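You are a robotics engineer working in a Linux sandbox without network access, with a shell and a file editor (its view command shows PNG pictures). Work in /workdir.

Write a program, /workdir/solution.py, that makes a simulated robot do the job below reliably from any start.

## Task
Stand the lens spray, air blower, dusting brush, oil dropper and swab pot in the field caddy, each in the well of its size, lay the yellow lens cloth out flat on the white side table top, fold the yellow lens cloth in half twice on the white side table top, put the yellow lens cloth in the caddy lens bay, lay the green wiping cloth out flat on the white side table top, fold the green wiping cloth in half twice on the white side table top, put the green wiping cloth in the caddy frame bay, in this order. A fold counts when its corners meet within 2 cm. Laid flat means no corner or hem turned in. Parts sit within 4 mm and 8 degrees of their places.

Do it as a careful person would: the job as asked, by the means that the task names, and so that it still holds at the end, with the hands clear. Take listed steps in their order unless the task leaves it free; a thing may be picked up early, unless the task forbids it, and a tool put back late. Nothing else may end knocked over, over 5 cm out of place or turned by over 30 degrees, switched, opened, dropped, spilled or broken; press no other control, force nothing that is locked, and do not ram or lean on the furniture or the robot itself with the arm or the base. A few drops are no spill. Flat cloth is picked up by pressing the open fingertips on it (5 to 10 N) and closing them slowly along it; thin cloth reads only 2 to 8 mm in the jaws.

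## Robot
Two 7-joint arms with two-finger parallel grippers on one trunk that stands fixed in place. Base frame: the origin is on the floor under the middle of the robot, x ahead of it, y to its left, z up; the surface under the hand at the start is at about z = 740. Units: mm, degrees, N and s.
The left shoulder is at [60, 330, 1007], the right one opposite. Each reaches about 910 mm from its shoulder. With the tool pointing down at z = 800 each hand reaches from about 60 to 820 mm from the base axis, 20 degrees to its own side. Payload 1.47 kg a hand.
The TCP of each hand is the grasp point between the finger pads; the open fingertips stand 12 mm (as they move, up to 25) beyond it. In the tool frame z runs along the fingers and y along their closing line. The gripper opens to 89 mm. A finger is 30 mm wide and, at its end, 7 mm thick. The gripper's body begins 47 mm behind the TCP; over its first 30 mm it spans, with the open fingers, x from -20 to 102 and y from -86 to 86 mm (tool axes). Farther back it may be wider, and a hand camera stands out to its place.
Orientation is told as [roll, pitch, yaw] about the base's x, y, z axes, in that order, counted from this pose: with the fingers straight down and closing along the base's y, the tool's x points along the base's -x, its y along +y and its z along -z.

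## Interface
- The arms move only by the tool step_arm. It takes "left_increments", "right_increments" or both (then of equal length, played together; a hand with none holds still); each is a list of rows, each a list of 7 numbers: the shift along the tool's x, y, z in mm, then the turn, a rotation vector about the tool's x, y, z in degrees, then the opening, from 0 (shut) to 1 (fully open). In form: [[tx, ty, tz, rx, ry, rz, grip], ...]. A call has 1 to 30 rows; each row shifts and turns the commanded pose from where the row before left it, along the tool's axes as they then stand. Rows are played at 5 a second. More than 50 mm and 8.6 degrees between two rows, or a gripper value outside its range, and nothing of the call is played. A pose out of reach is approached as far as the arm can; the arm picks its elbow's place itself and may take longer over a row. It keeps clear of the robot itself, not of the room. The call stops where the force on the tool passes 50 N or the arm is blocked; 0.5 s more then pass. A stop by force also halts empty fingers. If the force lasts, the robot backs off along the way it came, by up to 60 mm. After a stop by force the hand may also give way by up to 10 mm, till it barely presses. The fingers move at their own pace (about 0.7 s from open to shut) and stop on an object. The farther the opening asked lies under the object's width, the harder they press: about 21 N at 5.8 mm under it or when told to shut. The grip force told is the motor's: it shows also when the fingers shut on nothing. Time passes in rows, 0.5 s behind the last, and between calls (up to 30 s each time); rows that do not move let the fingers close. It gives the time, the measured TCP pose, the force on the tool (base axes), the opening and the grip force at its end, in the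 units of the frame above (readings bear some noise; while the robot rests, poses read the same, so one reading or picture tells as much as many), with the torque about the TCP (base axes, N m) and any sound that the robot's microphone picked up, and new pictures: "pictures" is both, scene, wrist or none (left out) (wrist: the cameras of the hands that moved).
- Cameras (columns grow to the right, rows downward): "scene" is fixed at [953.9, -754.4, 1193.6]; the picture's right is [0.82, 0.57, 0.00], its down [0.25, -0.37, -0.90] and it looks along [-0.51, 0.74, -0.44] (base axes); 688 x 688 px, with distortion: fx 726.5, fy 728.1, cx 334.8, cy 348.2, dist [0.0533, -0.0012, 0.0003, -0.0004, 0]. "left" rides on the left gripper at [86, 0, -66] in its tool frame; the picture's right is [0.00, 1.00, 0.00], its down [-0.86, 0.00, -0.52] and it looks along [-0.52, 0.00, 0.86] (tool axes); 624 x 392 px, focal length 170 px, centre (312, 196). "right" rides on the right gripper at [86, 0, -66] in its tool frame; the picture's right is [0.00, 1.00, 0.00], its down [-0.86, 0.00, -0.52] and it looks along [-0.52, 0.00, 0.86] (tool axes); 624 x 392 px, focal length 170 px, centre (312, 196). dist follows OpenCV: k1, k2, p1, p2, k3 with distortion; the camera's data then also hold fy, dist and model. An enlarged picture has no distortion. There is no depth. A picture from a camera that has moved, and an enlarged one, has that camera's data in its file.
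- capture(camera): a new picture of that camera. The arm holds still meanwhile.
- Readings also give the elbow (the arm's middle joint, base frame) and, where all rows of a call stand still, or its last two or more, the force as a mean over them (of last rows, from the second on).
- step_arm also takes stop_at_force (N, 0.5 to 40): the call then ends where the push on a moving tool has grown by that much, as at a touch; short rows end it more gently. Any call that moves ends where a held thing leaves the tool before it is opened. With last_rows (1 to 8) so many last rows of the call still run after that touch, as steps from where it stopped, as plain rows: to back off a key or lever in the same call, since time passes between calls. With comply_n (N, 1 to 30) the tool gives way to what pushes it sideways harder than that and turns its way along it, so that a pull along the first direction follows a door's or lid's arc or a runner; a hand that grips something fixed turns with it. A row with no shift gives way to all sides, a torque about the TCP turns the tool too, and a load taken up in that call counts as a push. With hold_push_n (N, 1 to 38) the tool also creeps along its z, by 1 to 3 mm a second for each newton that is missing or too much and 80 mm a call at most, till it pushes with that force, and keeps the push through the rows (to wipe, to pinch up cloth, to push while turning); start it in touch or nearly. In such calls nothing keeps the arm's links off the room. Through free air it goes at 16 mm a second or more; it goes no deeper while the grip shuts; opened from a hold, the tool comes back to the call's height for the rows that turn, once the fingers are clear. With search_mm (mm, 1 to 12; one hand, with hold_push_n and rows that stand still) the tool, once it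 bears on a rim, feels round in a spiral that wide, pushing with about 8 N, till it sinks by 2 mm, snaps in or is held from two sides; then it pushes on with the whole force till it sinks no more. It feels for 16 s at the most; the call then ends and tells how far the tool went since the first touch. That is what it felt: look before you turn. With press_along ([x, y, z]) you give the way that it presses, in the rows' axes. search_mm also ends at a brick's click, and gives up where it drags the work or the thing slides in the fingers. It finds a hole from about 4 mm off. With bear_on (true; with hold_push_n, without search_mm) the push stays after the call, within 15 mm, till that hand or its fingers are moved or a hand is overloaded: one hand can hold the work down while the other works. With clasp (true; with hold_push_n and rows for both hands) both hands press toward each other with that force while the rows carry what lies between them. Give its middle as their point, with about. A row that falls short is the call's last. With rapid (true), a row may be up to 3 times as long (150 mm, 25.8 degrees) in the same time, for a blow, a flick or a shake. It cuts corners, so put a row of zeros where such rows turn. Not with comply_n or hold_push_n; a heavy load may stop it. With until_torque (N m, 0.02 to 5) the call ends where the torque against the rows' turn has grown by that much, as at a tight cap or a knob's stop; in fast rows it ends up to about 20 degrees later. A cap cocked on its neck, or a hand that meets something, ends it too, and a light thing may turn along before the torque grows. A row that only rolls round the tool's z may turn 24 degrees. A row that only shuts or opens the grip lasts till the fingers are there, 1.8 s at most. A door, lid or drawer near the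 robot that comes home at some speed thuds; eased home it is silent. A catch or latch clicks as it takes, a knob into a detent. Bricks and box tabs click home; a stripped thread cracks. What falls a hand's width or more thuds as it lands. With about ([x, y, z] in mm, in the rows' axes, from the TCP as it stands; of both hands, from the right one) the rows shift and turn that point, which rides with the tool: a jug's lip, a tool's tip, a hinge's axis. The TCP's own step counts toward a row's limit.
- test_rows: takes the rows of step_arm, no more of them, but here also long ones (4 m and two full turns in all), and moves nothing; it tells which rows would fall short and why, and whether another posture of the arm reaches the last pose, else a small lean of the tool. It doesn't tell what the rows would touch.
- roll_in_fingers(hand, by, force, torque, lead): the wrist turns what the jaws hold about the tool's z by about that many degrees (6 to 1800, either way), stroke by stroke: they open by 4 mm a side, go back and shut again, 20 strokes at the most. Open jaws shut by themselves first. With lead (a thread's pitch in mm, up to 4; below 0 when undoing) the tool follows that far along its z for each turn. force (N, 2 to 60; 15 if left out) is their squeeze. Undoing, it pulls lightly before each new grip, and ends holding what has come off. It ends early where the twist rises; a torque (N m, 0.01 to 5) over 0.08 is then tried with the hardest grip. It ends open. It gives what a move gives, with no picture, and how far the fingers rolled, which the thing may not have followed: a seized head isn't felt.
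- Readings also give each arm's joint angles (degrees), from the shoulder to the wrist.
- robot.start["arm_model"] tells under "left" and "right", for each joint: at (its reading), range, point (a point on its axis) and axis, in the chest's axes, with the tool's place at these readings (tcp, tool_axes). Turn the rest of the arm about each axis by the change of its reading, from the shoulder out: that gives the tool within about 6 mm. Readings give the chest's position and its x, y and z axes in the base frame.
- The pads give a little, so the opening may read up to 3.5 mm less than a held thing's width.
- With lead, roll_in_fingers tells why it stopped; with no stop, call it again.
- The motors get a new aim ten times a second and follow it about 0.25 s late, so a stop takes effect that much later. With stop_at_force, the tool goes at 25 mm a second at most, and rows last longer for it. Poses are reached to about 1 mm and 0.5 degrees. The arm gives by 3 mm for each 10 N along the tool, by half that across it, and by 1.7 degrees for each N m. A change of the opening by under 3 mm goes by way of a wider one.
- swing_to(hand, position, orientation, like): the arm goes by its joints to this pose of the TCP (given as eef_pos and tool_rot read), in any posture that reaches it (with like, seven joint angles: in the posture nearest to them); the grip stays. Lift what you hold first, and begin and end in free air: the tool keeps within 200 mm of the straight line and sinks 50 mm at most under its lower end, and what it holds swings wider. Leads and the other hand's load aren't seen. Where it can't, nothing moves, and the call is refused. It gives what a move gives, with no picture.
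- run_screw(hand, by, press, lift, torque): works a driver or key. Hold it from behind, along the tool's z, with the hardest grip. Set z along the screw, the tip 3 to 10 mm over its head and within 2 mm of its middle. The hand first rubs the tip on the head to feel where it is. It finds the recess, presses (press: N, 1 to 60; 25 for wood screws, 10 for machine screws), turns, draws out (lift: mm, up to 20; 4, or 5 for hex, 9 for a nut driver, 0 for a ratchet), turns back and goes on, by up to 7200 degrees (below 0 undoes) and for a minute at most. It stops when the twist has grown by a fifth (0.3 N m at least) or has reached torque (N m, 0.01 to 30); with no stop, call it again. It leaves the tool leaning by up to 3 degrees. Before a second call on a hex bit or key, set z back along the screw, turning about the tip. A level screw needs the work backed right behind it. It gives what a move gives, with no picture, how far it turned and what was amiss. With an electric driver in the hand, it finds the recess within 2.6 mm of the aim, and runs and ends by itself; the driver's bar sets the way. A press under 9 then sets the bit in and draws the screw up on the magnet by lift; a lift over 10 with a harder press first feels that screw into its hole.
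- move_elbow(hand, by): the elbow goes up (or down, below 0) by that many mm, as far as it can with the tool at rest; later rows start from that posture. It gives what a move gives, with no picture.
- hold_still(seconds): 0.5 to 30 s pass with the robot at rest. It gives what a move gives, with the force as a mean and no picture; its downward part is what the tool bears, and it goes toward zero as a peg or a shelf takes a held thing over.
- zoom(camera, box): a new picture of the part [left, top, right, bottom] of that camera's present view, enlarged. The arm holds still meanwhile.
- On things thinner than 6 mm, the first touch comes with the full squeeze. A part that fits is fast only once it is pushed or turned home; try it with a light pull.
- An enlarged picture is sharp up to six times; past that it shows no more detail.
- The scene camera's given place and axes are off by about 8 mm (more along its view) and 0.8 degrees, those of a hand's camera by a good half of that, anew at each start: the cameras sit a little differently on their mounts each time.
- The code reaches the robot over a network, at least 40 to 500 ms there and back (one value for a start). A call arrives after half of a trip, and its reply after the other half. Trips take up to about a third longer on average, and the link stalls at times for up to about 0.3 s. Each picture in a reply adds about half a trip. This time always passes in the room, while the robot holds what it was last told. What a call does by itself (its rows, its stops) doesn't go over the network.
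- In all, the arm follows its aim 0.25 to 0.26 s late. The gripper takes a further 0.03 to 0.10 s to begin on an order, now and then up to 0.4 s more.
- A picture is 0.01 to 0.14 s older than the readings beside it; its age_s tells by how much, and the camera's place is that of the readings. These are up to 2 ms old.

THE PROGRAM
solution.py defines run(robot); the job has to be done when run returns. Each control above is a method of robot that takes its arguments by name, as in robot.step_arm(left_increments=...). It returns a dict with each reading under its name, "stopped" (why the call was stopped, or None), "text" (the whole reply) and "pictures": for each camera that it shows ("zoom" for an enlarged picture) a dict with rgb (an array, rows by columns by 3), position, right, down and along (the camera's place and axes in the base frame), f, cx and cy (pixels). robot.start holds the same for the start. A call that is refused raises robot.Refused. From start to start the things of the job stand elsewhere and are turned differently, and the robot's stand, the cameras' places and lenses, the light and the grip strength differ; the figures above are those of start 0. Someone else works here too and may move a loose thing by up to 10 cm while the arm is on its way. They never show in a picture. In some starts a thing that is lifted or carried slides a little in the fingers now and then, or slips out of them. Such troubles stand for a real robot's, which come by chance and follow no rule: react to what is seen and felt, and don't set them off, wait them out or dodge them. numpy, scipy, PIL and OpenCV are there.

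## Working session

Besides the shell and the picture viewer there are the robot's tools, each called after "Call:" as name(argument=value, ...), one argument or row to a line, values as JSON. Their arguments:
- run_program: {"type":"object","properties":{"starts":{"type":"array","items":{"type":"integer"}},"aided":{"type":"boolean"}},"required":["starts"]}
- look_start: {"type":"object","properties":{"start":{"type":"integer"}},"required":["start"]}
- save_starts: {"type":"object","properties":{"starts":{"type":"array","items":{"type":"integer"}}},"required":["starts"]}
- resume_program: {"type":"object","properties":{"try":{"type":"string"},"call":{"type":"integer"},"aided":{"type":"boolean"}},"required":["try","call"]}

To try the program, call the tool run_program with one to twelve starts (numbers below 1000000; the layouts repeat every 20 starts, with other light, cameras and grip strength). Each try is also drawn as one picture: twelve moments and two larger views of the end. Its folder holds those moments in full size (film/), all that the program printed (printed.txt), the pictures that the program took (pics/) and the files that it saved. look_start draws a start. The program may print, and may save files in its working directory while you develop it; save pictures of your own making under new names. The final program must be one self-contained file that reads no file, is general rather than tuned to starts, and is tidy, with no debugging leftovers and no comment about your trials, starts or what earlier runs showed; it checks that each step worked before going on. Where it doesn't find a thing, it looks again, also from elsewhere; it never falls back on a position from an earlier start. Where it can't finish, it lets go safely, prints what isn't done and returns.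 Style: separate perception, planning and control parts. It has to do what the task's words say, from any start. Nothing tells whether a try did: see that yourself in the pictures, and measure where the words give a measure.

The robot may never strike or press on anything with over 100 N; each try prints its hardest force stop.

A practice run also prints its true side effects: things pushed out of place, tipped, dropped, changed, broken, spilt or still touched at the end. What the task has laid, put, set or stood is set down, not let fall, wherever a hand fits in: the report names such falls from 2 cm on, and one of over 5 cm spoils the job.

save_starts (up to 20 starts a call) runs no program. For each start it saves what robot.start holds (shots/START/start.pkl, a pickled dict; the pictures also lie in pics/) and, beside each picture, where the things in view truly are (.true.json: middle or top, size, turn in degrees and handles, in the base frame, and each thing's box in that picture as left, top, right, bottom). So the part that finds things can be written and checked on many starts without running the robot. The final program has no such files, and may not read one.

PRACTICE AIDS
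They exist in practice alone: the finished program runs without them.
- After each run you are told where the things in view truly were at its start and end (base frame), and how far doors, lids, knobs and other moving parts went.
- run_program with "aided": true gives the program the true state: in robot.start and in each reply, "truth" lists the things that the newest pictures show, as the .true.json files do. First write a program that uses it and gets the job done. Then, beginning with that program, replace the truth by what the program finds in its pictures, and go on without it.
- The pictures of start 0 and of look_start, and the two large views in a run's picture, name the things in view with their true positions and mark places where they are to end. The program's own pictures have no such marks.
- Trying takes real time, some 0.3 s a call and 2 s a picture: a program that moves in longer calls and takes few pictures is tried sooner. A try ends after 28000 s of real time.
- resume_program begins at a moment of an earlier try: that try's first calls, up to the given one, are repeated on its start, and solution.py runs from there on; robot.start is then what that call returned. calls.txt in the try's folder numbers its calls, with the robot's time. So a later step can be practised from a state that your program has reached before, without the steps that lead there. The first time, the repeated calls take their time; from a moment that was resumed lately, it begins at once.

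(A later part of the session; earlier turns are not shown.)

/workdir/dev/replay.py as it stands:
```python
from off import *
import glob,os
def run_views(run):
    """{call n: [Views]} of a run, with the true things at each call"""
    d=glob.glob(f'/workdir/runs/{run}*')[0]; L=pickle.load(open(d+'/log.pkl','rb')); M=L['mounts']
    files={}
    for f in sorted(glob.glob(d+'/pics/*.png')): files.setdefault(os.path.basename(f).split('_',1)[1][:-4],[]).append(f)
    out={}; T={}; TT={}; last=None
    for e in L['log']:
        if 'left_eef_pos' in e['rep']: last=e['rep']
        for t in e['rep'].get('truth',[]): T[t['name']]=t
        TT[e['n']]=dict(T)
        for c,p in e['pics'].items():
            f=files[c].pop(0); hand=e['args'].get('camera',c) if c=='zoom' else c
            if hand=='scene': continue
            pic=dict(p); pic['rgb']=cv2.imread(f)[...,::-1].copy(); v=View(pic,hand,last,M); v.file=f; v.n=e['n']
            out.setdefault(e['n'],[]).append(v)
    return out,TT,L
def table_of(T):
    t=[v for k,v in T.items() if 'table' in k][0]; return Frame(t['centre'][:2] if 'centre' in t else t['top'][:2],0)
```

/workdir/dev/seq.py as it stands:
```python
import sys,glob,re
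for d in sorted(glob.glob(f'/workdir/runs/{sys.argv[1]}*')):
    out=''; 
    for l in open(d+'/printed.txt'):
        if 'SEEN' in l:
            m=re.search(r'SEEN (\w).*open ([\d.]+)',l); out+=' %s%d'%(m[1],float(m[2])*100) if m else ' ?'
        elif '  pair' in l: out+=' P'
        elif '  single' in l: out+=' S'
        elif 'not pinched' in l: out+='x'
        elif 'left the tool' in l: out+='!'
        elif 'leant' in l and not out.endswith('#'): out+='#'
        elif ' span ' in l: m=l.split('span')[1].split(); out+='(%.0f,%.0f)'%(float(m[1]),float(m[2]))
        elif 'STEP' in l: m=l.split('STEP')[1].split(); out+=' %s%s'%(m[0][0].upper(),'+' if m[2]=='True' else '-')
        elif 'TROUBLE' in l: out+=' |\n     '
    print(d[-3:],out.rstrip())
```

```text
truly, at the start (base frame, mm): dusting brush middle [457.0, 147.0, 785.0], turned 90.0 degrees; lens spray middle [321.0, 61.0, 790.0], turned 78.0 degrees; oil dropper middle [476.0, 104.0, 772.0], turned 117.0 degrees; air blower middle [485.0, 40.0, 799.0], turned 68.0 degrees; swab pot middle [536.0, 178.0, 780.0], turned -178.0 degrees; yellow lens cloth middle [367.0, 363.0, 755.0], its own corners [[290.0, 397.0, 741.0], [341.0, 370.0, 741.0], [447.0, 266.0, 741.0], [305.0, 364.0, 760.0]], 27% lying open; white side table top top [510.0, 148.0, 740.0], turned -90.0 degrees; caddy lens bay top [344.0, -127.0, 744.0], turned -90.0 degrees; green wiping cloth middle [514.0, 373.0, 757.0], its own corners [[548.0, 421.0, 741.0], [571.0, 353.0, 742.0], [555.0, 356.0, 780.0], [421.0, 398.0, 741.0]], 26% lying open; caddy frame bay top [509.0, -127.0, 744.0], turned -90.0 degrees; field caddy middle [488.0, -127.0, 757.0], turned -90.0 degrees; stub aerial middle [445.0, -299.0, 795.0], turned -90.0 degrees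; stub aerial middle [445.0, -343.0, 795.0], turned -90.0 degrees
truly, at the end (base frame, mm): dusting brush middle [616.0, -68.0, 789.0], turned 106.0 degrees; lens spray middle [616.0, -128.0, 793.0], turned 33.0 degrees; oil dropper middle [616.0, -186.0, 776.0], turned 86.0 degrees; air blower middle [680.0, -85.0, 803.0], turned 44.0 degrees; swab pot middle [680.0, -170.0, 784.0], turned 135.0 degrees; yellow lens cloth middle [526.0, 147.0, 744.0], its own corners [[480.0, 265.0, 741.0], [383.0, 70.0, 741.0], [618.0, 8.0, 741.0], [667.0, 219.0, 741.0]], 86% lying open; white side table top top [510.0, 148.0, 740.0], turned -90.0 degrees; caddy lens bay top [344.0, -127.0, 744.0], turned -90.0 degrees; green wiping cloth middle [514.0, 372.0, 757.0], its own corners [[548.0, 421.0, 741.0], [571.0, 353.0, 742.0], [555.0, 354.0, 781.0], [421.0, 397.0, 741.0]], 26% lying open; caddy frame bay top [509.0, -127.0, 744.0], turned -90.0 degrees; stub aerial middle [445.0, -299.0, 795.0], turned -90.0 degrees; stub aerial middle [445.0, -343.0, 795.0], turned -90.0 degrees; round cell middle [385.0, -365.0, 781.0], turned -90.0 degrees; round cell middle [333.0, -365.0, 781.0], turned -90.0 degrees; stub aerial middle [445.0, -387.0, 795.0], turned -90.0 degrees; green key cap middle [283.0, -315.0, 775.0], turned -90.0 degrees
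truly, parts that move: bench scale tare button slides from 0 (shut) to 2 (open) mm: -0 at the start, -0 to -0 on the way, -0 at the end; servo tester switch turns from -22 (shut) to 22 (open) degrees: -22 at the start, -22 to -22 on the way, -22 at the end
]   release ((2.00 [606.6,216.5,770.5]) (1.90 [603.9,36.2,769.9]))
[317 t668 r1317] SEEN yellow 54928 [245.9,249.9] [6.4,7.4,1.1,11.5] open 0.86 top 759.0 [[480,265,741],[383,70,741],[618,8,741],[667,219,741]] 
Stopped: the yellow lens cloth could not be laid flat
Not done: lay flat, fold and stow the yellow lens cloth
Not done: lay flat, fold and stow the green wiping cloth
[318 t671 r1321] END

start 132: the program ran to its end; ended at 654 s after 289 calls; force stops 0; side effects: none; picture: runs/048_start132/film.png
truly, at the start (base frame, mm): dusting brush middle [408.0, 126.0, 785.0], turned 91.0 degrees; lens spray middle [570.0, 47.0, 790.0], turned 129.0 degrees; oil dropper middle [364.0, 80.0, 772.0], turned 70.0 degrees; air blower middle [384.0, -5.0, 799.0], turned -133.0 degrees; swab pot middle [551.0, 190.0, 780.0], turned 13.0 degrees; yellow lens cloth middle [417.0, 313.0, 755.0], its own corners [[340.0, 347.0, 741.0], [391.0, 320.0, 741.0], [497.0, 216.0, 741.0], [355.0, 313.0, 760.0]], 27% lying open; white side table top top [560.0, 98.0, 740.0], turned -90.0 degrees; caddy lens bay top [394.0, -177.0, 744.0], turned -90.0 degrees; green wiping cloth middle [565.0, 322.0, 757.0], its own corners [[598.0, 371.0, 741.0], [621.0, 303.0, 742.0], [605.0, 305.0, 780.0], [471.0, 347.0, 741.0]], 26% lying open; caddy frame bay top [559.0, -177.0, 744.0], turned -90.0 degrees; field caddy middle [538.0, -177.0, 757.0], turned -90.0 degrees; stub aerial middle [495.0, -349.0, 795.0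], turned -90.0 degrees; green key cap middle [333.0, -365.0, 775.0], turned -90.0 degrees; stub aerial middle [495.0, -393.0, 795.0], turned -90.0 degrees
truly, at the end (base frame, mm): dusting brush middle [665.0, -117.0, 789.0], turned 32.0 degrees; lens spray middle [665.0, -178.0, 793.0], turned 107.0 degrees; oil dropper middle [665.0, -238.0, 776.0], turned 25.0 degrees; air blower middle [729.0, -135.0, 803.0], turned -162.0 degrees; swab pot middle [729.0, -220.0, 784.0], turned -40.0 degrees; yellow lens cloth middle [383.0, -170.0, 752.0], its own corners [[438.0, -228.0, 752.0], [433.0, -222.0, 746.0], [439.0, -235.0, 758.0], [437.0, -227.0, 756.0]], 23% lying open; white side table top top [560.0, 98.0, 740.0], turned -90.0 degrees; caddy lens bay top [394.0, -177.0, 744.0], turned -90.0 degrees; green wiping cloth middle [552.0, -170.0, 751.0], its own corners [[606.0, -234.0, 752.0], [608.0, -227.0, 763.0], [599.0, -225.0, 748.0], [593.0, -226.0, 747.0]], 25% lying open; caddy frame bay top [559.0, -177.0, 744.0], turned -90.0 degrees; green key cap middle [333.0, -365.0, 775.0], turned -90.0 degrees; round cell middle [383.0, -415.0, 781.0], turned -90.0 degrees; stub aerial middle [495.0, -349.0, 795.0], turned -90.0 degrees; red key cap middle [333.0, -415.0, 775.0], turned -90.0 degrees; round cell middle [435.0, -415.0, 781.0], turned -90.0 degrees; stub aerial middle [495.0, -393.0, 795.0], turned -90.0 degrees
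truly, parts that move: bench scale tare button slides from 0 (shut) to 2 (open) mm: -0 at the start, -0 to -0 on the way, -0 at the end; servo tester switch turns from -22 (shut) to 22 (open) degrees: -22 at the start, -22 to -22 on the way, -22 at the end
103.5,743.2]
[281 t632 r1159]   pinched ((3.20 [508.6,96.7,764.8]))
[284 t645 r1202]   release ((2.80 [606.1,-225.6,775.5]))
[288 t651 r1214] SEEN green 16818 [136.3,137.9] [9.8,0.0,7.5,3.8] open 0.25 top 774.0 [[606,-234,752],[608,-227,763],[599,-225,748],[593,-226,747]] SP 15/22
[288 t651 r1214] STEP put_in_bay True True
Done: lay flat, fold and stow the green wiping cloth
[289 t654 r1216] END

start 134: the program ran to its end; ended at 412 s after 184 calls; force stops 0; side effects: none; picture: runs/048_start134/film.png
truly, at the start (base frame, mm): dusting brush middle [413.0, 277.0, 785.0], turned -132.0 degrees; lens spray middle [608.0, 50.0, 790.0], turned -17.0 degrees; oil dropper middle [474.0, 15.0, 772.0], turned -139.0 degrees; air blower middle [550.0, 159.0, 799.0], turned -164.0 degrees; swab pot middle [492.0, 81.0, 780.0], turned 159.0 degrees; yellow lens cloth middle [468.0, 363.0, 755.0], its own corners [[390.0, 396.0, 741.0], [441.0, 370.0, 741.0], [547.0, 266.0, 741.0], [405.0, 363.0, 760.0]], 27% lying open; white side table top top [610.0, 148.0, 740.0], turned -90.0 degrees; caddy lens bay top [444.0, -127.0, 744.0], turned -90.0 degrees; green wiping cloth middle [615.0, 372.0, 757.0], its own corners [[648.0, 421.0, 741.0], [671.0, 353.0, 742.0], [655.0, 355.0, 780.0], [521.0, 397.0, 741.0]], 26% lying open; caddy frame bay top [609.0, -127.0, 744.0], turned -90.0 degrees; field caddy middle [588.0, -127.0, 757.0], turned -90.0 degrees; stub aerial middle [545.0, -299.0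, 795.0], turned -90.0 degrees; stub aerial middle [545.0, -343.0, 795.0], turned -90.0 degrees; green key cap middle [383.0, -315.0, 775.0], turned -90.0 degrees; round cell middle [485.0, -365.0, 781.0], turned -90.0 degrees; stub aerial middle [545.0, -387.0, 795.0], turned -90.0 degrees
truly, at the end (base frame, mm): dusting brush middle [716.0, -66.0, 789.0], turned 173.0 degrees; lens spray middle [716.0, -127.0, 793.0], turned -40.0 degrees; oil dropper middle [716.0, -187.0, 776.0], turned -177.0 degrees; air blower middle [779.0, -84.0, 803.0], turned 165.0 degrees; swab pot middle [779.0, -170.0, 784.0], turned 113.0 degrees; yellow lens cloth middle [554.0, 120.0, 744.0], its own corners [[478.0, -16.0, 741.0], [649.0, 35.0, 741.0], [655.0, 254.0, 741.0], [413.0, 221.0, 742.0]], 88% lying open; white side table top top [610.0, 148.0, 740.0], turned -90.0 degrees; caddy lens bay top [444.0, -127.0, 744.0], turned -90.0 degrees; green wiping cloth middle [615.0, 372.0, 757.0], its own corners [[648.0, 421.0, 741.0], [671.0, 353.0, 742.0], [655.0, 355.0, 780.0], [521.0, 397.0, 741.0]], 26% lying open; caddy frame bay top [609.0, -127.0, 744.0], turned -90.0 degrees; green key cap middle [383.0, -315.0, 775.0], turned -90.0 degrees; red key cap middle [383.0, -365.0, 775.0], turned -90.0 degrees; round cell middle [433.0, -365.0, 781.0], turned -90.0 degrees; menu knob middle [383.0, -417.0, 778.0], turned -90.0 degrees; round cell middle [485.0, -365.0, 781.0], turned -90.0 degrees; cell holder middle [465.0, -365.0, 771.0], turned -90.0 degrees
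truly, parts that move: bench scale tare button slides from 0 (shut) to 2 (open) mm: -0 at the start, -0 to -0 on the way, -0 at the end; servo tester switch turns from -22 (shut) to 22 (open) degrees: -22 at the start, -22 to -22 on the way, -22 at the end
   release ((1.70 [648.4,217.4,770.8]) (1.70 [648.9,31.5,770.1]))
[183 t408 r798] SEEN yellow 56989 [248.3,251.4] [2.7,10.9,22.5,0.0] open 0.88 top 764.0 [[478,-16,741],[649,35,741],[655,254,741],[413,221,742]] 
Stopped: the yellow lens cloth could not be laid flat
Not done: lay flat, fold and stow the yellow lens cloth
Not done: lay flat, fold and stow the green wiping cloth
[184 t412 r800] END

start 135: the program ran to its end; ended at 723 s after 331 calls; force stops 0; side effects: none; picture: runs/048_start135/film.png
truly, at the start (base frame, mm): dusting brush middle [611.0, 57.0, 785.0], turned -136.0 degrees; lens spray middle [406.0, 125.0, 790.0], turned 36.0 degrees; oil dropper middle [377.0, 57.0, 772.0], turned 60.0 degrees; air blower middle [231.0, 172.0, 799.0], turned 30.0 degrees; swab pot middle [484.0, 82.0, 780.0], turned 10.0 degrees; yellow lens cloth middle [368.0, 363.0, 755.0], its own corners [[290.0, 397.0, 741.0], [341.0, 370.0, 741.0], [447.0, 266.0, 741.0], [305.0, 363.0, 760.0]], 27% lying open; white side table top top [510.0, 148.0, 740.0], turned -90.0 degrees; caddy lens bay top [344.0, -127.0, 744.0], turned -90.0 degrees; green wiping cloth middle [515.0, 372.0, 757.0], its own corners [[548.0, 421.0, 741.0], [571.0, 353.0, 742.0], [555.0, 355.0, 780.0], [421.0, 397.0, 741.0]], 26% lying open; caddy frame bay top [509.0, -127.0, 744.0], turned -90.0 degrees; field caddy middle [488.0, -127.0, 757.0], turned -90.0 degrees; stub aerial middle [445.0, -299.0, 795.0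], turned -90.0 degrees; stub aerial middle [445.0, -343.0, 795.0], turned -90.0 degrees
truly, at the end (base frame, mm): dusting brush middle [617.0, -69.0, 789.0], turned -172.0 degrees; lens spray middle [615.0, -130.0, 793.0], turned 7.0 degrees; oil dropper middle [617.0, -190.0, 776.0], turned 25.0 degrees; air blower middle [682.0, -87.0, 803.0], turned -25.0 degrees; swab pot middle [681.0, -173.0, 784.0], turned -40.0 degrees; yellow lens cloth middle [562.0, 108.0, 746.0], its own corners [[672.0, 80.0, 750.0], [626.0, 255.0, 745.0], [610.0, 18.0, 752.0], [455.0, 11.0, 741.0]], 46% lying open; white side table top top [510.0, 148.0, 740.0], turned -90.0 degrees; caddy lens bay top [345.0, -128.0, 744.0], turned -90.0 degrees; green wiping cloth middle [515.0, 372.0, 757.0], its own corners [[548.0, 421.0, 741.0], [571.0, 353.0, 742.0], [552.0, 349.0, 782.0], [421.0, 397.0, 741.0]], 26% lying open; caddy frame bay top [510.0, -129.0, 744.0], turned -90.0 degrees; stub aerial middle [445.0, -299.0, 795.0], turned -90.0 degrees; stub aerial middle [445.0, -343.0, 795.0], turned -90.0 degrees; round cell middle [385.0, -365.0, 781.0], turned -90.0 degrees; round cell middle [333.0, -365.0, 781.0], turned -90.0 degrees; green key cap middle [283.0, -315.0, 775.0], turned -90.0 degrees; stub aerial middle [445.0, -387.0, 795.0], turned -90.0 degrees
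truly, parts that move: bench scale tare button slides from 0 (shut) to 2 (open) mm: -0 at the start, -0 to -0 on the way, -0 at the end; servo tester switch turns from -22 (shut) to 22 (open) degrees: -22 at the start, -22 to -22 on the way, -22 at the end
   release ((2.10 [604.1,196.0,770.4]) (2.50 [604.0,55.3,769.3]))
[330 t719 r1457] SEEN yellow 29048 [170.7,292.3] [0.0,52.1,63.9,0.0] open 0.46 top 766.0 [[672,80,750],[626,255,745],[610,18,752],[455,11,741]] 
Stopped: the yellow lens cloth could not be laid flat
Not done: lay flat, fold and stow the yellow lens cloth
Not done: lay flat, fold and stow the green wiping cloth
[331 t723 r1459] END

start 138: the program ran to its end; ended at 373 s after 181 calls; force stops 0; side effects: none; picture: runs/048_start138/film.png
truly, at the start (base frame, mm): dusting brush middle [655.0, 70.0, 785.0], turned 117.0 degrees; lens spray middle [527.0, 29.0, 790.0], turned -35.0 degrees; oil dropper middle [368.0, 113.0, 772.0], turned -62.0 degrees; air blower middle [424.0, 153.0, 799.0], turned 156.0 degrees; swab pot middle [423.0, 33.0, 780.0], turned 97.0 degrees; yellow lens cloth middle [467.0, 313.0, 755.0], its own corners [[390.0, 346.0, 741.0], [441.0, 320.0, 741.0], [547.0, 216.0, 741.0], [405.0, 313.0, 760.0]], 27% lying open; white side table top top [610.0, 98.0, 740.0], turned -90.0 degrees; caddy lens bay top [444.0, -177.0, 744.0], turned -90.0 degrees; green wiping cloth middle [615.0, 322.0, 757.0], its own corners [[648.0, 371.0, 741.0], [671.0, 303.0, 742.0], [655.0, 305.0, 780.0], [521.0, 347.0, 741.0]], 26% lying open; caddy frame bay top [609.0, -177.0, 744.0], turned -90.0 degrees; field caddy middle [588.0, -177.0, 757.0], turned -90.0 degrees; stub aerial middle [545.0, -349.0, 795.0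], turned -90.0 degrees; green key cap middle [383.0, -365.0, 775.0], turned -90.0 degrees; stub aerial middle [545.0, -393.0, 795.0], turned -90.0 degrees; round cell middle [433.0, -415.0, 781.0], turned -90.0 degrees; round cell middle [485.0, -415.0, 781.0], turned -90.0 degrees
truly, at the end (base frame, mm): dusting brush middle [717.0, -117.0, 789.0], turned 86.0 degrees; lens spray middle [715.0, -178.0, 793.0], turned -59.0 degrees; oil dropper middle [716.0, -238.0, 776.0], turned -94.0 degrees; air blower middle [780.0, -134.0, 803.0], turned 118.0 degrees; swab pot middle [780.0, -221.0, 784.0], turned 46.0 degrees; yellow lens cloth middle [455.0, 66.0, 743.0], its own corners [[382.0, -31.0, 743.0], [351.0, 193.0, 744.0], [591.0, 178.0, 746.0], [549.0, -70.0, 741.0]], 86% lying open; white side table top top [610.0, 98.0, 740.0], turned -90.0 degrees; caddy lens bay top [444.0, -177.0, 744.0], turned -90.0 degrees; green wiping cloth middle [615.0, 322.0, 757.0], its own corners [[648.0, 371.0, 741.0], [671.0, 303.0, 742.0], [655.0, 305.0, 780.0], [521.0, 347.0, 741.0]], 26% lying open; caddy frame bay top [609.0, -177.0, 744.0], turned -90.0 degrees; green key cap middle [383.0, -365.0, 775.0], turned -90.0 degrees; red key cap middle [383.0, -415.0, 775.0], turned -90.0 degrees; round cell middle [433.0, -415.0, 781.0], turned -90.0 degrees; round cell middle [485.0, -415.0, 781.0], turned -90.0 degrees; menu knob middle [383.0, -467.0, 778.0], turned -90.0 degrees; stub aerial middle [545.0, -349.0, 795.0], turned -90.0 degrees
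truly, parts that move: bench scale tare button slides from 0 (shut) to 2 (open) mm: -0 at the start, -0 to -0 on the way, -0 at the end; servo tester switch turns from -22 (shut) to 22 (open) degrees: -22 at the start, -22 to -22 on the way, -22 at the end
[178 t368 r703]   untwist [35.7,-53.1,-22.6,153.9,-25.5,64.2,27.9]
[180 t370 r705] SEEN yellow 55661 [248.8,254.8] [0.0,5.4,3.1,1.2] open 0.86 top 757.0 [[382,-31,743],[351,193,744],[591,178,746],[549,-70,741]] 
Stopped: the yellow lens cloth could not be laid flat
Not done: lay flat, fold and stow the yellow lens cloth
Not done: lay flat, fold and stow the green wiping cloth
[181 t373 r707] END
```

```bash
cd /workdir; python3 dev/seq.py 048; echo; python3 dev/seq.py 022 | cut -c1-230; cat dev/ortho.py
```

```text
120 ! y27 S y44 Px y44 P!(264,-39) y38 S y55 P(148,-52) y74 P(151,-82) y90 P(178,-6) y93 P(151,8) y91
121 !
122 ! y27 S y45 P(189,-23) y46 P(162,-6) y44 S# y41 P(225,-58) y62 Px y56 Px y52 Px y55
124 ! y27 S y28 P(218,-30) y46 P(211,2) y53 P(195,-3) y49 P(183,9) y51 P(216,0) y70 Px y66 P(208,15) y71
125  y27 S y33 P(220,-25) y45 S y53 P(202,-19) y57 P(194,-1) y56 P(166,-8) y65 P(163,1) y64 P(159,-98) y75
126  y27 S y40 P!(262,-8) y34 P(185,-84) y46 P(204,4) y50 P(222,1) y48 P(210,-1) y49 P(209,0) y50 P(151,-54) y68
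128  y27 S y40 Px y39 P(263,-8) y40 Px y41 Px y40 P(176,-8) y46 P!(267,8) y32 P(216,-88) y56
130  y27 S y36 P(189,-11) y55 P(169,-40) y85 P#(141,-89)# y87 P(152,0) y94 y50 H+ y25 Q+ y25 E+ y22 P- Sx y22 S y42 P(196,-29) y76 P(180,2) y89 P(180,1) y90 P(177,7) y90 P(172,-2) y88 P(179,-19) y86
132  y27 S y37 P(228,-20) y48 Sx y50 S y39 P(169,-46) y83 P(179,20) y92 y48 H+ y26 Q+ y26 E+ y23 P+ g26 S g63 P(177,-4) g70 P(178,14) g97 g50 H+ g28 Q+ g27 E+ g25 P+
134  y27 S y34 P(181,-28) y39 P(157,-0) y46 P(140,0) y44 P(135,-86) y62 P(190,-65) y65 P(176,-0) y66 P(182,-2) y88
135  y27 S y32 P(200,-34) y55 P(200,5) y59 P(194,-71) y68 P(163,-1) y87 P(154,-83) y94 y49 H+ y26 Q+ y25 E+ y21 P- S y41 P(218,-29) y30 Sx y30 S y42 P(228,-22) y54 S y55 P(197,-50) y43 P(139,-33) y46
138  y27 S y43 P(146,-54) y72 P(168,-35) y80 P(164,-79) y90 P(145,3) y85 P(151,-5) y89 P(151,1) y88 P(183,-94) y86

100  y27 P(194,-14)! y33 P(165,2) y93 y49 H+ y28 Q+ y27 P- |
      g26 S g48 P(168,-65) g92 Px g91 P(178,3) g95 P(178,1) g95 P!(262,96) g40 P#x# g40 |
101  y27 P(166,-15) y71 P(178,15) y93 P(178,2) y96 y50 H+ y28 Q+ y27 P+ g26 S g54 P(202,-26) g73 P(181,-67) g93 P(179,-85) g91 P(188,85) g91 P(188,-4) g93 P(152,-81) g91 |
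102  y27 P(196,-39) y42 P(178,2) y47 P(179,25) y95 P(178,0) y94 P(179,-0) y93 Px y93 P(171,1) y93 |
      g26 S g53 P(193,-8) g77 P(178,-11) g95 P(190,11) g91 P(166,-2) g95 P(184,8) g93 Px g92 |
104  y27 P#(139,-40) y46 P(265,4) y44 P#x y46 Px y44 P#x y46 Px y46 P(179,-31)# y87 |
      g27 S g69 P(179,93) g95 P(179,2) g96 g49 H+ g28 Q+ g26 P+
105  y27 Px y26 P(263,-14) y22 S y35 P(152,-12) y49 Px y49 P(181,-63) y68 Px y67 |
      g26 S g57 P(249,-35) g70 P(177,-56) g94 P(178,3) g96 P(178,-90) g95 P#x g95 P#x g95 |
106  y27 P#x y27 P#(146,-17) y45 P(177,-24) y89 P(180,-6) y92 P(167,-1) y91 P!(265,-2) y39 P(237,-65) y43 |
      g26 S g45 P(179,5) g92 P(182,5) g91 P(178,-4) g96 P(179,-1) g95 P(178,-1) g97 P(178,1) g96 |
108  y27 Px y26 P#x y25 P#x y26 P!(144,-43) y33 P#x y30 P#(149,74) y30 P#(175,59) y56 |
      g26 S g55 P(229,-23) g75 P(179,-67) g91 Px g92 P(179,0) g93 P(181,-1) g90 P(179,89) g95 |
110  y27 Px y27 P#x# y26 S y31 Px y33 Px y32 Px y31 Px y31 |
      g26 S g51 P(173,-22) g70 Px g68 Px g66 P#(189,43) g91 P(179,-9) g92 Px g87 |
112  y27 Px y25 Px y26 P(138,-42) y72 P(217,89) y76 P#x# y75 P#(145,76) y70 P(176,-2) y75 |
      g26 S g56 P(152,-14) g77 P(185,-79) g83 P(190,28) g77 P(175,-26) g85 P(164,10) g91 P!(267,-83) g49 |
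114  y27 Px y28 P#x y28 P#(176,-18) y41 Px y41 Px y42 Px y39 Px y37 |
      g26 S g34 P(234,-44) g60 P(217,-40) g59 P(178,-64) g91 P(192,9) g90 P(179,-14) g92 Px g89 |
115  y27 P!(263,-37)# y32 S# y23 S#x# y23 S#x# y23 S#x# y23 S#x# y23 S# y27 |
     # g26 S g59 P(210,-9) g75 P(172,-72) g83 P(177,-1) g85 P(138,9) g86 P(178,-7) g84 P(149,0) g86 |
118  y27 Px y27 Px y26 P#!(165,-18) y47 P(161,-3) y53 P(165,71) y65 Px y64 P(164,2) y79 |
      g26 S g61 P(179,12) g94 P(178,-1) g83 P(178,1) g76 P(179,-0) g81 Px g80 Px g78 |
from replay import *
import re
def seen_list(run):
    """[(n, cloth, view, truth, next pinch replies)]"""
    V,TT,L=run_views(run); d=glob.glob(f'/workdir/runs/{run}*')[0]; R={e['n']:e['rep'] for e in L['log']}; out=[]
    for l in open(d+'/printed.txt'):
        if 'SEEN' in l:
            n=int(l[1:].split()[0]); c=CLOTHS['green' in l]; k=max(m for m in V if m<=n and 'zoom' in V[m][0].file); out.append(dict(n=n,cloth=c,view=V[k][0],T=TT[n].get(c.name),pinch=None,table=table_of(TT[0]),run=d[-3:]))
        if '  pinched' in l and out and out[-1]['pinch'] is None:
            n=int(l[1:].split()[0]); out[-1]['pinch']=(R[n-1],R[n])
    return out
def ortho(e,half=170,s=1.0,marks=True):
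    v=e['view']; o,_=find_outline(v,e['cloth'],e['table'],742); m=o.middle; k=np.arange(half,-half,-1/s)
    G=np.stack(np.meshgrid(m[0]+k,m[1]+k,indexing='ij'),-1); rgb=cv2.imread(v.file); P=at_height(G,742)
    img=np.dstack([v.sample(rgb[...,i].astype(np.float32),P) for i in range(3)]).clip(0,255).astype(np.uint8).copy()
    px=lambda p:(int((m[1]+half-p[1])*s),int((m[0]+half-p[0])*s))
    if marks:
        if e['T']:
            for c in e['T']['own_corners']: cv2.circle(img,px(c),3,(0,0,255) if c[2]<748 else (255,0,255),-1)
        if e['pinch']:
            for h in HANDS:
                p,A=read_pose(e['pinch'][0],h)
                if p[2]<790:
                    g=e['pinch'][0][h+'_finger_gap']/2
                    for sg in (1,-1): cv2.polylines(img,[np.array([px(p+A@(x,sg*y,25)) for x,y in ((15,g),(15,g+7),(-15,g+7),(-15,g))])],True,(255,255,255) if e['pinch'][1][h+'_finger_gap']>.5 else (0,0,0),1)
    cv2.putText(img,f"{e['run']} {e['n']} {e['T'] and e['T']['lies_open']}",(3,12),0,.45,(255,0,0),1)
    return img
def tile(imgs,cols,path='/workdir/viz/s0.png'):
    imgs=list(imgs)+[np.zeros_like(imgs[0])]*(-len(imgs)%cols); cv2.imwrite(path,np.vstack([np.hstack(imgs[i:i+cols]) for i in range(0,len(imgs),cols)]))
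```

```bash
cd /workdir; ls; ls dev src; wc -l src/*; cat src/h_cloths.py
```

```text
dev
pics
runs
shots
solution.py
src
start0
viz
dev:
__pycache__
base.py
build.py
cal_test.py
cl0.py
cl1.py
cl2.py
ctl.py
ed.py
exp.py
fake.py
grip_test.py
harness.py
ik.py
io_.py
items0.py
jl.py
last.py
lib.py
off.py
ortho.py
pr.sh
prof_test.py
replay.py
res.sh
rs.py
seq.py
sheet.py
show.py
t_cal.py
t_held.py
t_things.py
wells_test.py
whole.py

src:
a_common.py
b_view.py
c_things.py
d_cloth.py
e_plan.py
e_plan2.py
f_arms.py
g_tools.py
h_cloths.py
i_job.py
   161 src/a_common.py
   193 src/b_view.py
   273 src/c_things.py
   116 src/d_cloth.py
   350 src/e_plan.py
   157 src/e_plan2.py
   177 src/f_arms.py
   342 src/g_tools.py
   208 src/h_cloths.py
    31 src/i_job.py
  2008 total


# ======================================================================================
# Control: laying out, folding and stowing the cloths
# ======================================================================================

FOLDING_TRIES, LAYING_TRIES = 4, 12


class ClothWork:
    """Every move hangs a cloth from the fingers and lays it down along a slope, so that it trails flat."""

    def __init__(self, arms, lookout):
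        self.arms, self.lookout, self.scene = arms, lookout, lookout.scene
        self.random = np.random.default_rng(0)
        self.place = self.trailing = None

    def stow(self, cloth):
        """Lays a cloth flat, folds it twice and puts it in its bay; begins anew where a step miscarries."""
        self.place, self.trailing = self.scene.heaps.pop(cloth).frame.origin, np.zeros(2)
        outline = self.look(cloth)
        for _ in range(FOLDING_TRIES):
            outline = self.lay_flat(cloth, outline)
            for step, worked in ((self.halve, Outline.is_halved), (self.quarter, Outline.is_quartered),
                                 (self.even_corners, Outline.is_quartered),
                                 (self.put_in_bay, lambda seen: self.in_bay(cloth, seen))):
                outline, done = self.attempt(cloth, step, outline)
                note('STEP', step.__name__, done, worked(outline))
                if not (done and worked(outline)):
                    break
            else:
                return
        raise Trouble(f"the {cloth.name} did not keep its folds")

    def look(self, cloth):
        outline = self.lookout.cloth_outline(cloth, self.place)
        self.place = outline.middle
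        note('SEEN', cloth.colour, outline.area, outline.size, outline.corner_gaps(), true_state(cloth), spreads(cloth))
        return outline

    def attempt(self, cloth, step, outline):
        """Does a step, again if its pinch came up empty. Gives the new outline and whether it was done."""
        for _ in range(3):
            done = step(cloth, outline)
            outline = self.look(cloth)
            if done:
                break
        return outline, done

    def lay_flat(self, cloth, outline):
        for count in range(LAYING_TRIES):
            if count and outline.is_flat():
                return outline

            def luck():
                return self.random.uniform(0.0, 0.01 + 0.4 * max(count - 3, 0))

            pair = count and plan_pair(outline, self.scene, self.trailing, luck)
            pinches = pair or plan_single(outline, self.scene, luck)
            if pinches is None:
                raise Trouble(f"the {cloth.name} lies out of reach")
            if self.pinch(pinches):
                (self.hang_out if pair else self.draw_out)(outline, list(pinches))
            outline = self.look(cloth)
        raise Trouble(f"the {cloth.name} could not be laid flat")

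    def held(self, hands):
        return {hand: self.arms.pose[hand] for hand in hands}

    def move(self, *keys, **options):
        """Takes the hands through these sets of poses, and on to the last if the cloth slips on the way."""
        routes = {hand: [key[hand] for key in keys] for hand in keys[0]}
        for _ in range(3):
            stopped = self.arms.follow(routes, eased=True, **options)
            if not stopped or "left the tool" not in stopped:
                return
            routes = {hand: route[-1:] for hand, route in routes.items()}

    def press_on(self, pinches, push, lean=None):
        """Sets the open fingertips down, the right elbow at this lean. False if the hands don't get there."""
        arms, gap = self.arms, next(iter(pinches.values())).gap
        if len(pinches) == 1:
            self.lookout.free_hand(*pinches)
        arms.follow({hand: [arms.lifted(hand, 900), within_reach(hand, raised(pinch.pose, 900))]
                     for hand, pinch in pinches.items()}, gap=gap)
        if lean is not None:
            arms.lean_elbow("right", lean)
        arms.follow({hand: [raised(pinch.pose, 810), raised(pinch.pose, 790), pinch.pose]
                     for hand, pinch in pinches.items()}, rest=1)
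        if not all(arms.reached(hand, pinch.pose) for hand, pinch in pinches.items()):
            note('  not reached', [arms.position(hand) - pinch.pose.pos for hand, pinch in pinches.items()])
            return False
        arms.set_gaps(pinches, gap, 3, hold_push_n=push)
        return True

    def pinch(self, pinches, push=7.0, lean=None):
        """Gathers cloth between the fingers. False, and up again, unless each hand has got some."""
        arms, gap = self.arms, next(iter(pinches.values())).gap
        if not self.press_on(pinches, push, lean):
            return False
        gaps = [*np.linspace(gap, 8, int(gap / 5) + 1)[1:], 0.0, 0.0, 0.0, 0.0]
        arms.play({hand: [(shifted_by(arms.pose[hand], pinch.anchor * (gap - max(each, 2)) / 2), each)
                          for each in gaps] for hand, pinch in pinches.items()}, hold_push_n=push)
        note('  pinched', [(arms.opening(hand), arms.position(hand)) for hand in pinches])
        if all(arms.opening(hand) > 0.85 for hand in pinches):
            return True
        note('  not pinched')
        self.release(pinches, gap)
        return False

    def release(self, hands, gap, spread=0.0):
        """Opens the fingers and lifts them. With spread 1, only the outer fingers of two hands move."""
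        arms, poses = self.arms, self.held(hands)
        middle = np.mean([pose.pos[:2] for pose in poses.values()], axis=0)
        note('  release', [(arms.opening(hand), arms.position(hand)) for hand in hands])
        arms.play({hand: [(shifted_by(pose, spread * unit(pose.pos[:2] - middle) * each / 2), each)
                          for each in (gap / 3, gap * 2 / 3, gap, gap)] for hand, pose in poses.items()})
        arms.follow({hand: [raised(arms.pose[hand], arms.pose[hand].pos[2] + 50)] for hand in hands}, step=25)

    def draw_out(self, outline, hands):
        """Lifts a heap by one point and lays it at a slant across the lane."""
        hand, near = hands[0], lane_place(self.scene)
        start, end = near + (((20, 190), (270, -100)) if hand == "left" else ((20, -100), (270, 60)))
        poses = self.held(hands)
        here = poses[hand].pos[:2]
        while reach_margin(hand, pose_at(end, LAID_Z, bearing(end - SHOULDER[hand][:2]))) < 10:
            end = end + 10 * unit(start - end)
        turn = easy_heading(hand, end, bearing(end - start) + 90, 180) - poses[hand].heading
        self.move(carried(poses, (here + outline.middle) / 2, 900),
                  carried(poses, (outline.middle + start) / 2, 1060, turn / 2),
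                  carried(poses, start, 1130, turn), rest=1)
        self.move(carried(poses, start + 0.1 * (end - start), 1090, turn),
                  carried(poses, end + 0.1 * (start - end), 790, turn), carried(poses, end, LAID_Z, turn))
        self.release(hands, CORNER_GAP)
        self.place, self.trailing = (start + end) / 2, unit(start - end)

    def hang_out(self, outline, hands):
        """Lifts a cloth by two points, draws the edge between them taut and lays it along the lane."""
        arms, poses = self.arms, self.held(hands)
        left, right = (poses[hand].pos[:2] for hand in HANDS)
        middle, turn = (left + right) / 2, wrap(90 - bearing(left - right))
        way = np.array([-np.sign((turned(turn) @ (outline.middle - middle))[0]), 0.0])
        start, end = plan_lane_run(self.scene, way)
        self.move(carried(poses, (middle + outline.middle) / 2, 880, 0.2 * turn),
                  carried(poses, middle + 0.7 * (start - middle), 1020, 0.7 * turn),
                  carried(poses, start, 1040, turn), rest=2)
        taut = carried(poses, start, 1040, turn, max(270, length(left - right)))
        arms.follow({hand: [pose] for hand, pose in taut.items()}, step=3, stop_at_force=2.0)
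        span = length((arms.position("left") - arms.position("right"))[:2]) - 6
        note('  span', length(left - right), span, turn, way)
        end += (0, max(span / 2 - 120, 0))
        self.move(*(carried(poses, place, z, turn, span) for place, z in
                    ((start + 10 * way, 995), (end - 50 * way, 785), (end, LAID_Z - 2))))
        self.release(hands, CORNER_GAP, spread=1.0)
        self.place, self.trailing = end - 115 * way, -way

    def halve(self, cloth, outline):
        """Lifts the cloth by its middle line, so that its halves hang together, and lays it down."""
        if not self.pinch(plan_halving(outline)):
            return False
        poses, end = self.held(HANDS), lane_place(self.scene, 160, 510)
        left, right = (poses[hand].pos[:2] for hand in HANDS)
        middle, turn = (left + right) / 2, wrap(90 - bearing(left - right))
        self.move(carried(poses, middle, 850), carried(poses, (middle + end - (160, 0)) / 2, 900, turn / 2),
                  carried(poses, end - (160, 0), 900, turn), step=30, rest=2)
        self.move(*(carried(poses, end - (before, 0), z, turn) for before, z in
                    ((140, 868), (40, 785), (0, LAID_Z - 2))), step=30)
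        self.release(HANDS, 20.0)
        self.place, self.trailing = end - (60, 0), np.array([-1.0, 0.0])
        return True

    def quarter(self, cloth, outline):
        """Lifts the halved cloth by the middle of its fold and lays it down with its corners trailing."""
        if not self.pinch(plan_quartering(outline), push=8.0, lean=30.0):
            return False
        self.place = self.lay_along(*plan_quarter_run(self.scene, self.arms.pose["right"])) + (20, 50)
        return True

    def even_corners(self, cloth, outline):
        """Nudges the quartered cloth's loose corners together from both sides."""
        pinches = plan_clamping(outline, 80.0)
        note('  tip', pinches['right'].pose, corners(cloth).mean(0))
        if not self.press_on(pinches, 3.0):
            return False
        self.arms.set_gaps(pinches, 24.0, 10, hold_push_n=3.0)
        self.arms.set_gaps(pinches, 80.0, 4)
        return True

    def put_in_bay(self, cloth, outline):
        """Lifts the quartered cloth by its four loose corners, which so stay together, into its bay."""
        pinches = plan_clamping(outline, 70.0)
        note('  tip', pinches['right'].pose, corners(cloth).mean(0))
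        if not self.pinch(pinches, push=4.0):
            return False
        self.lay_along(*plan_bay_run(self.scene, cloth, self.arms.pose["right"]))
        self.place = self.scene.caddy.to_base(cloth.bay)
        return True

    def lay_along(self, lift, run):
        """Lifts what the right hand holds, lets it settle, lays it down and lets go. Gives the place."""
        self.move(*({"right": pose} for pose in lift), rest=5)
        self.move(*({"right": pose} for pose in run), step=32)
        self.release(["right"], 20.0)
        return run[-1].pos[:2]

    def in_bay(self, cloth, outline):
        inside = abs(self.scene.caddy.to_local(outline.rim) - cloth.bay) < BAY_SIZE / 2 + 6
        return bool(inside.all()) and outline.is_quartered()
```

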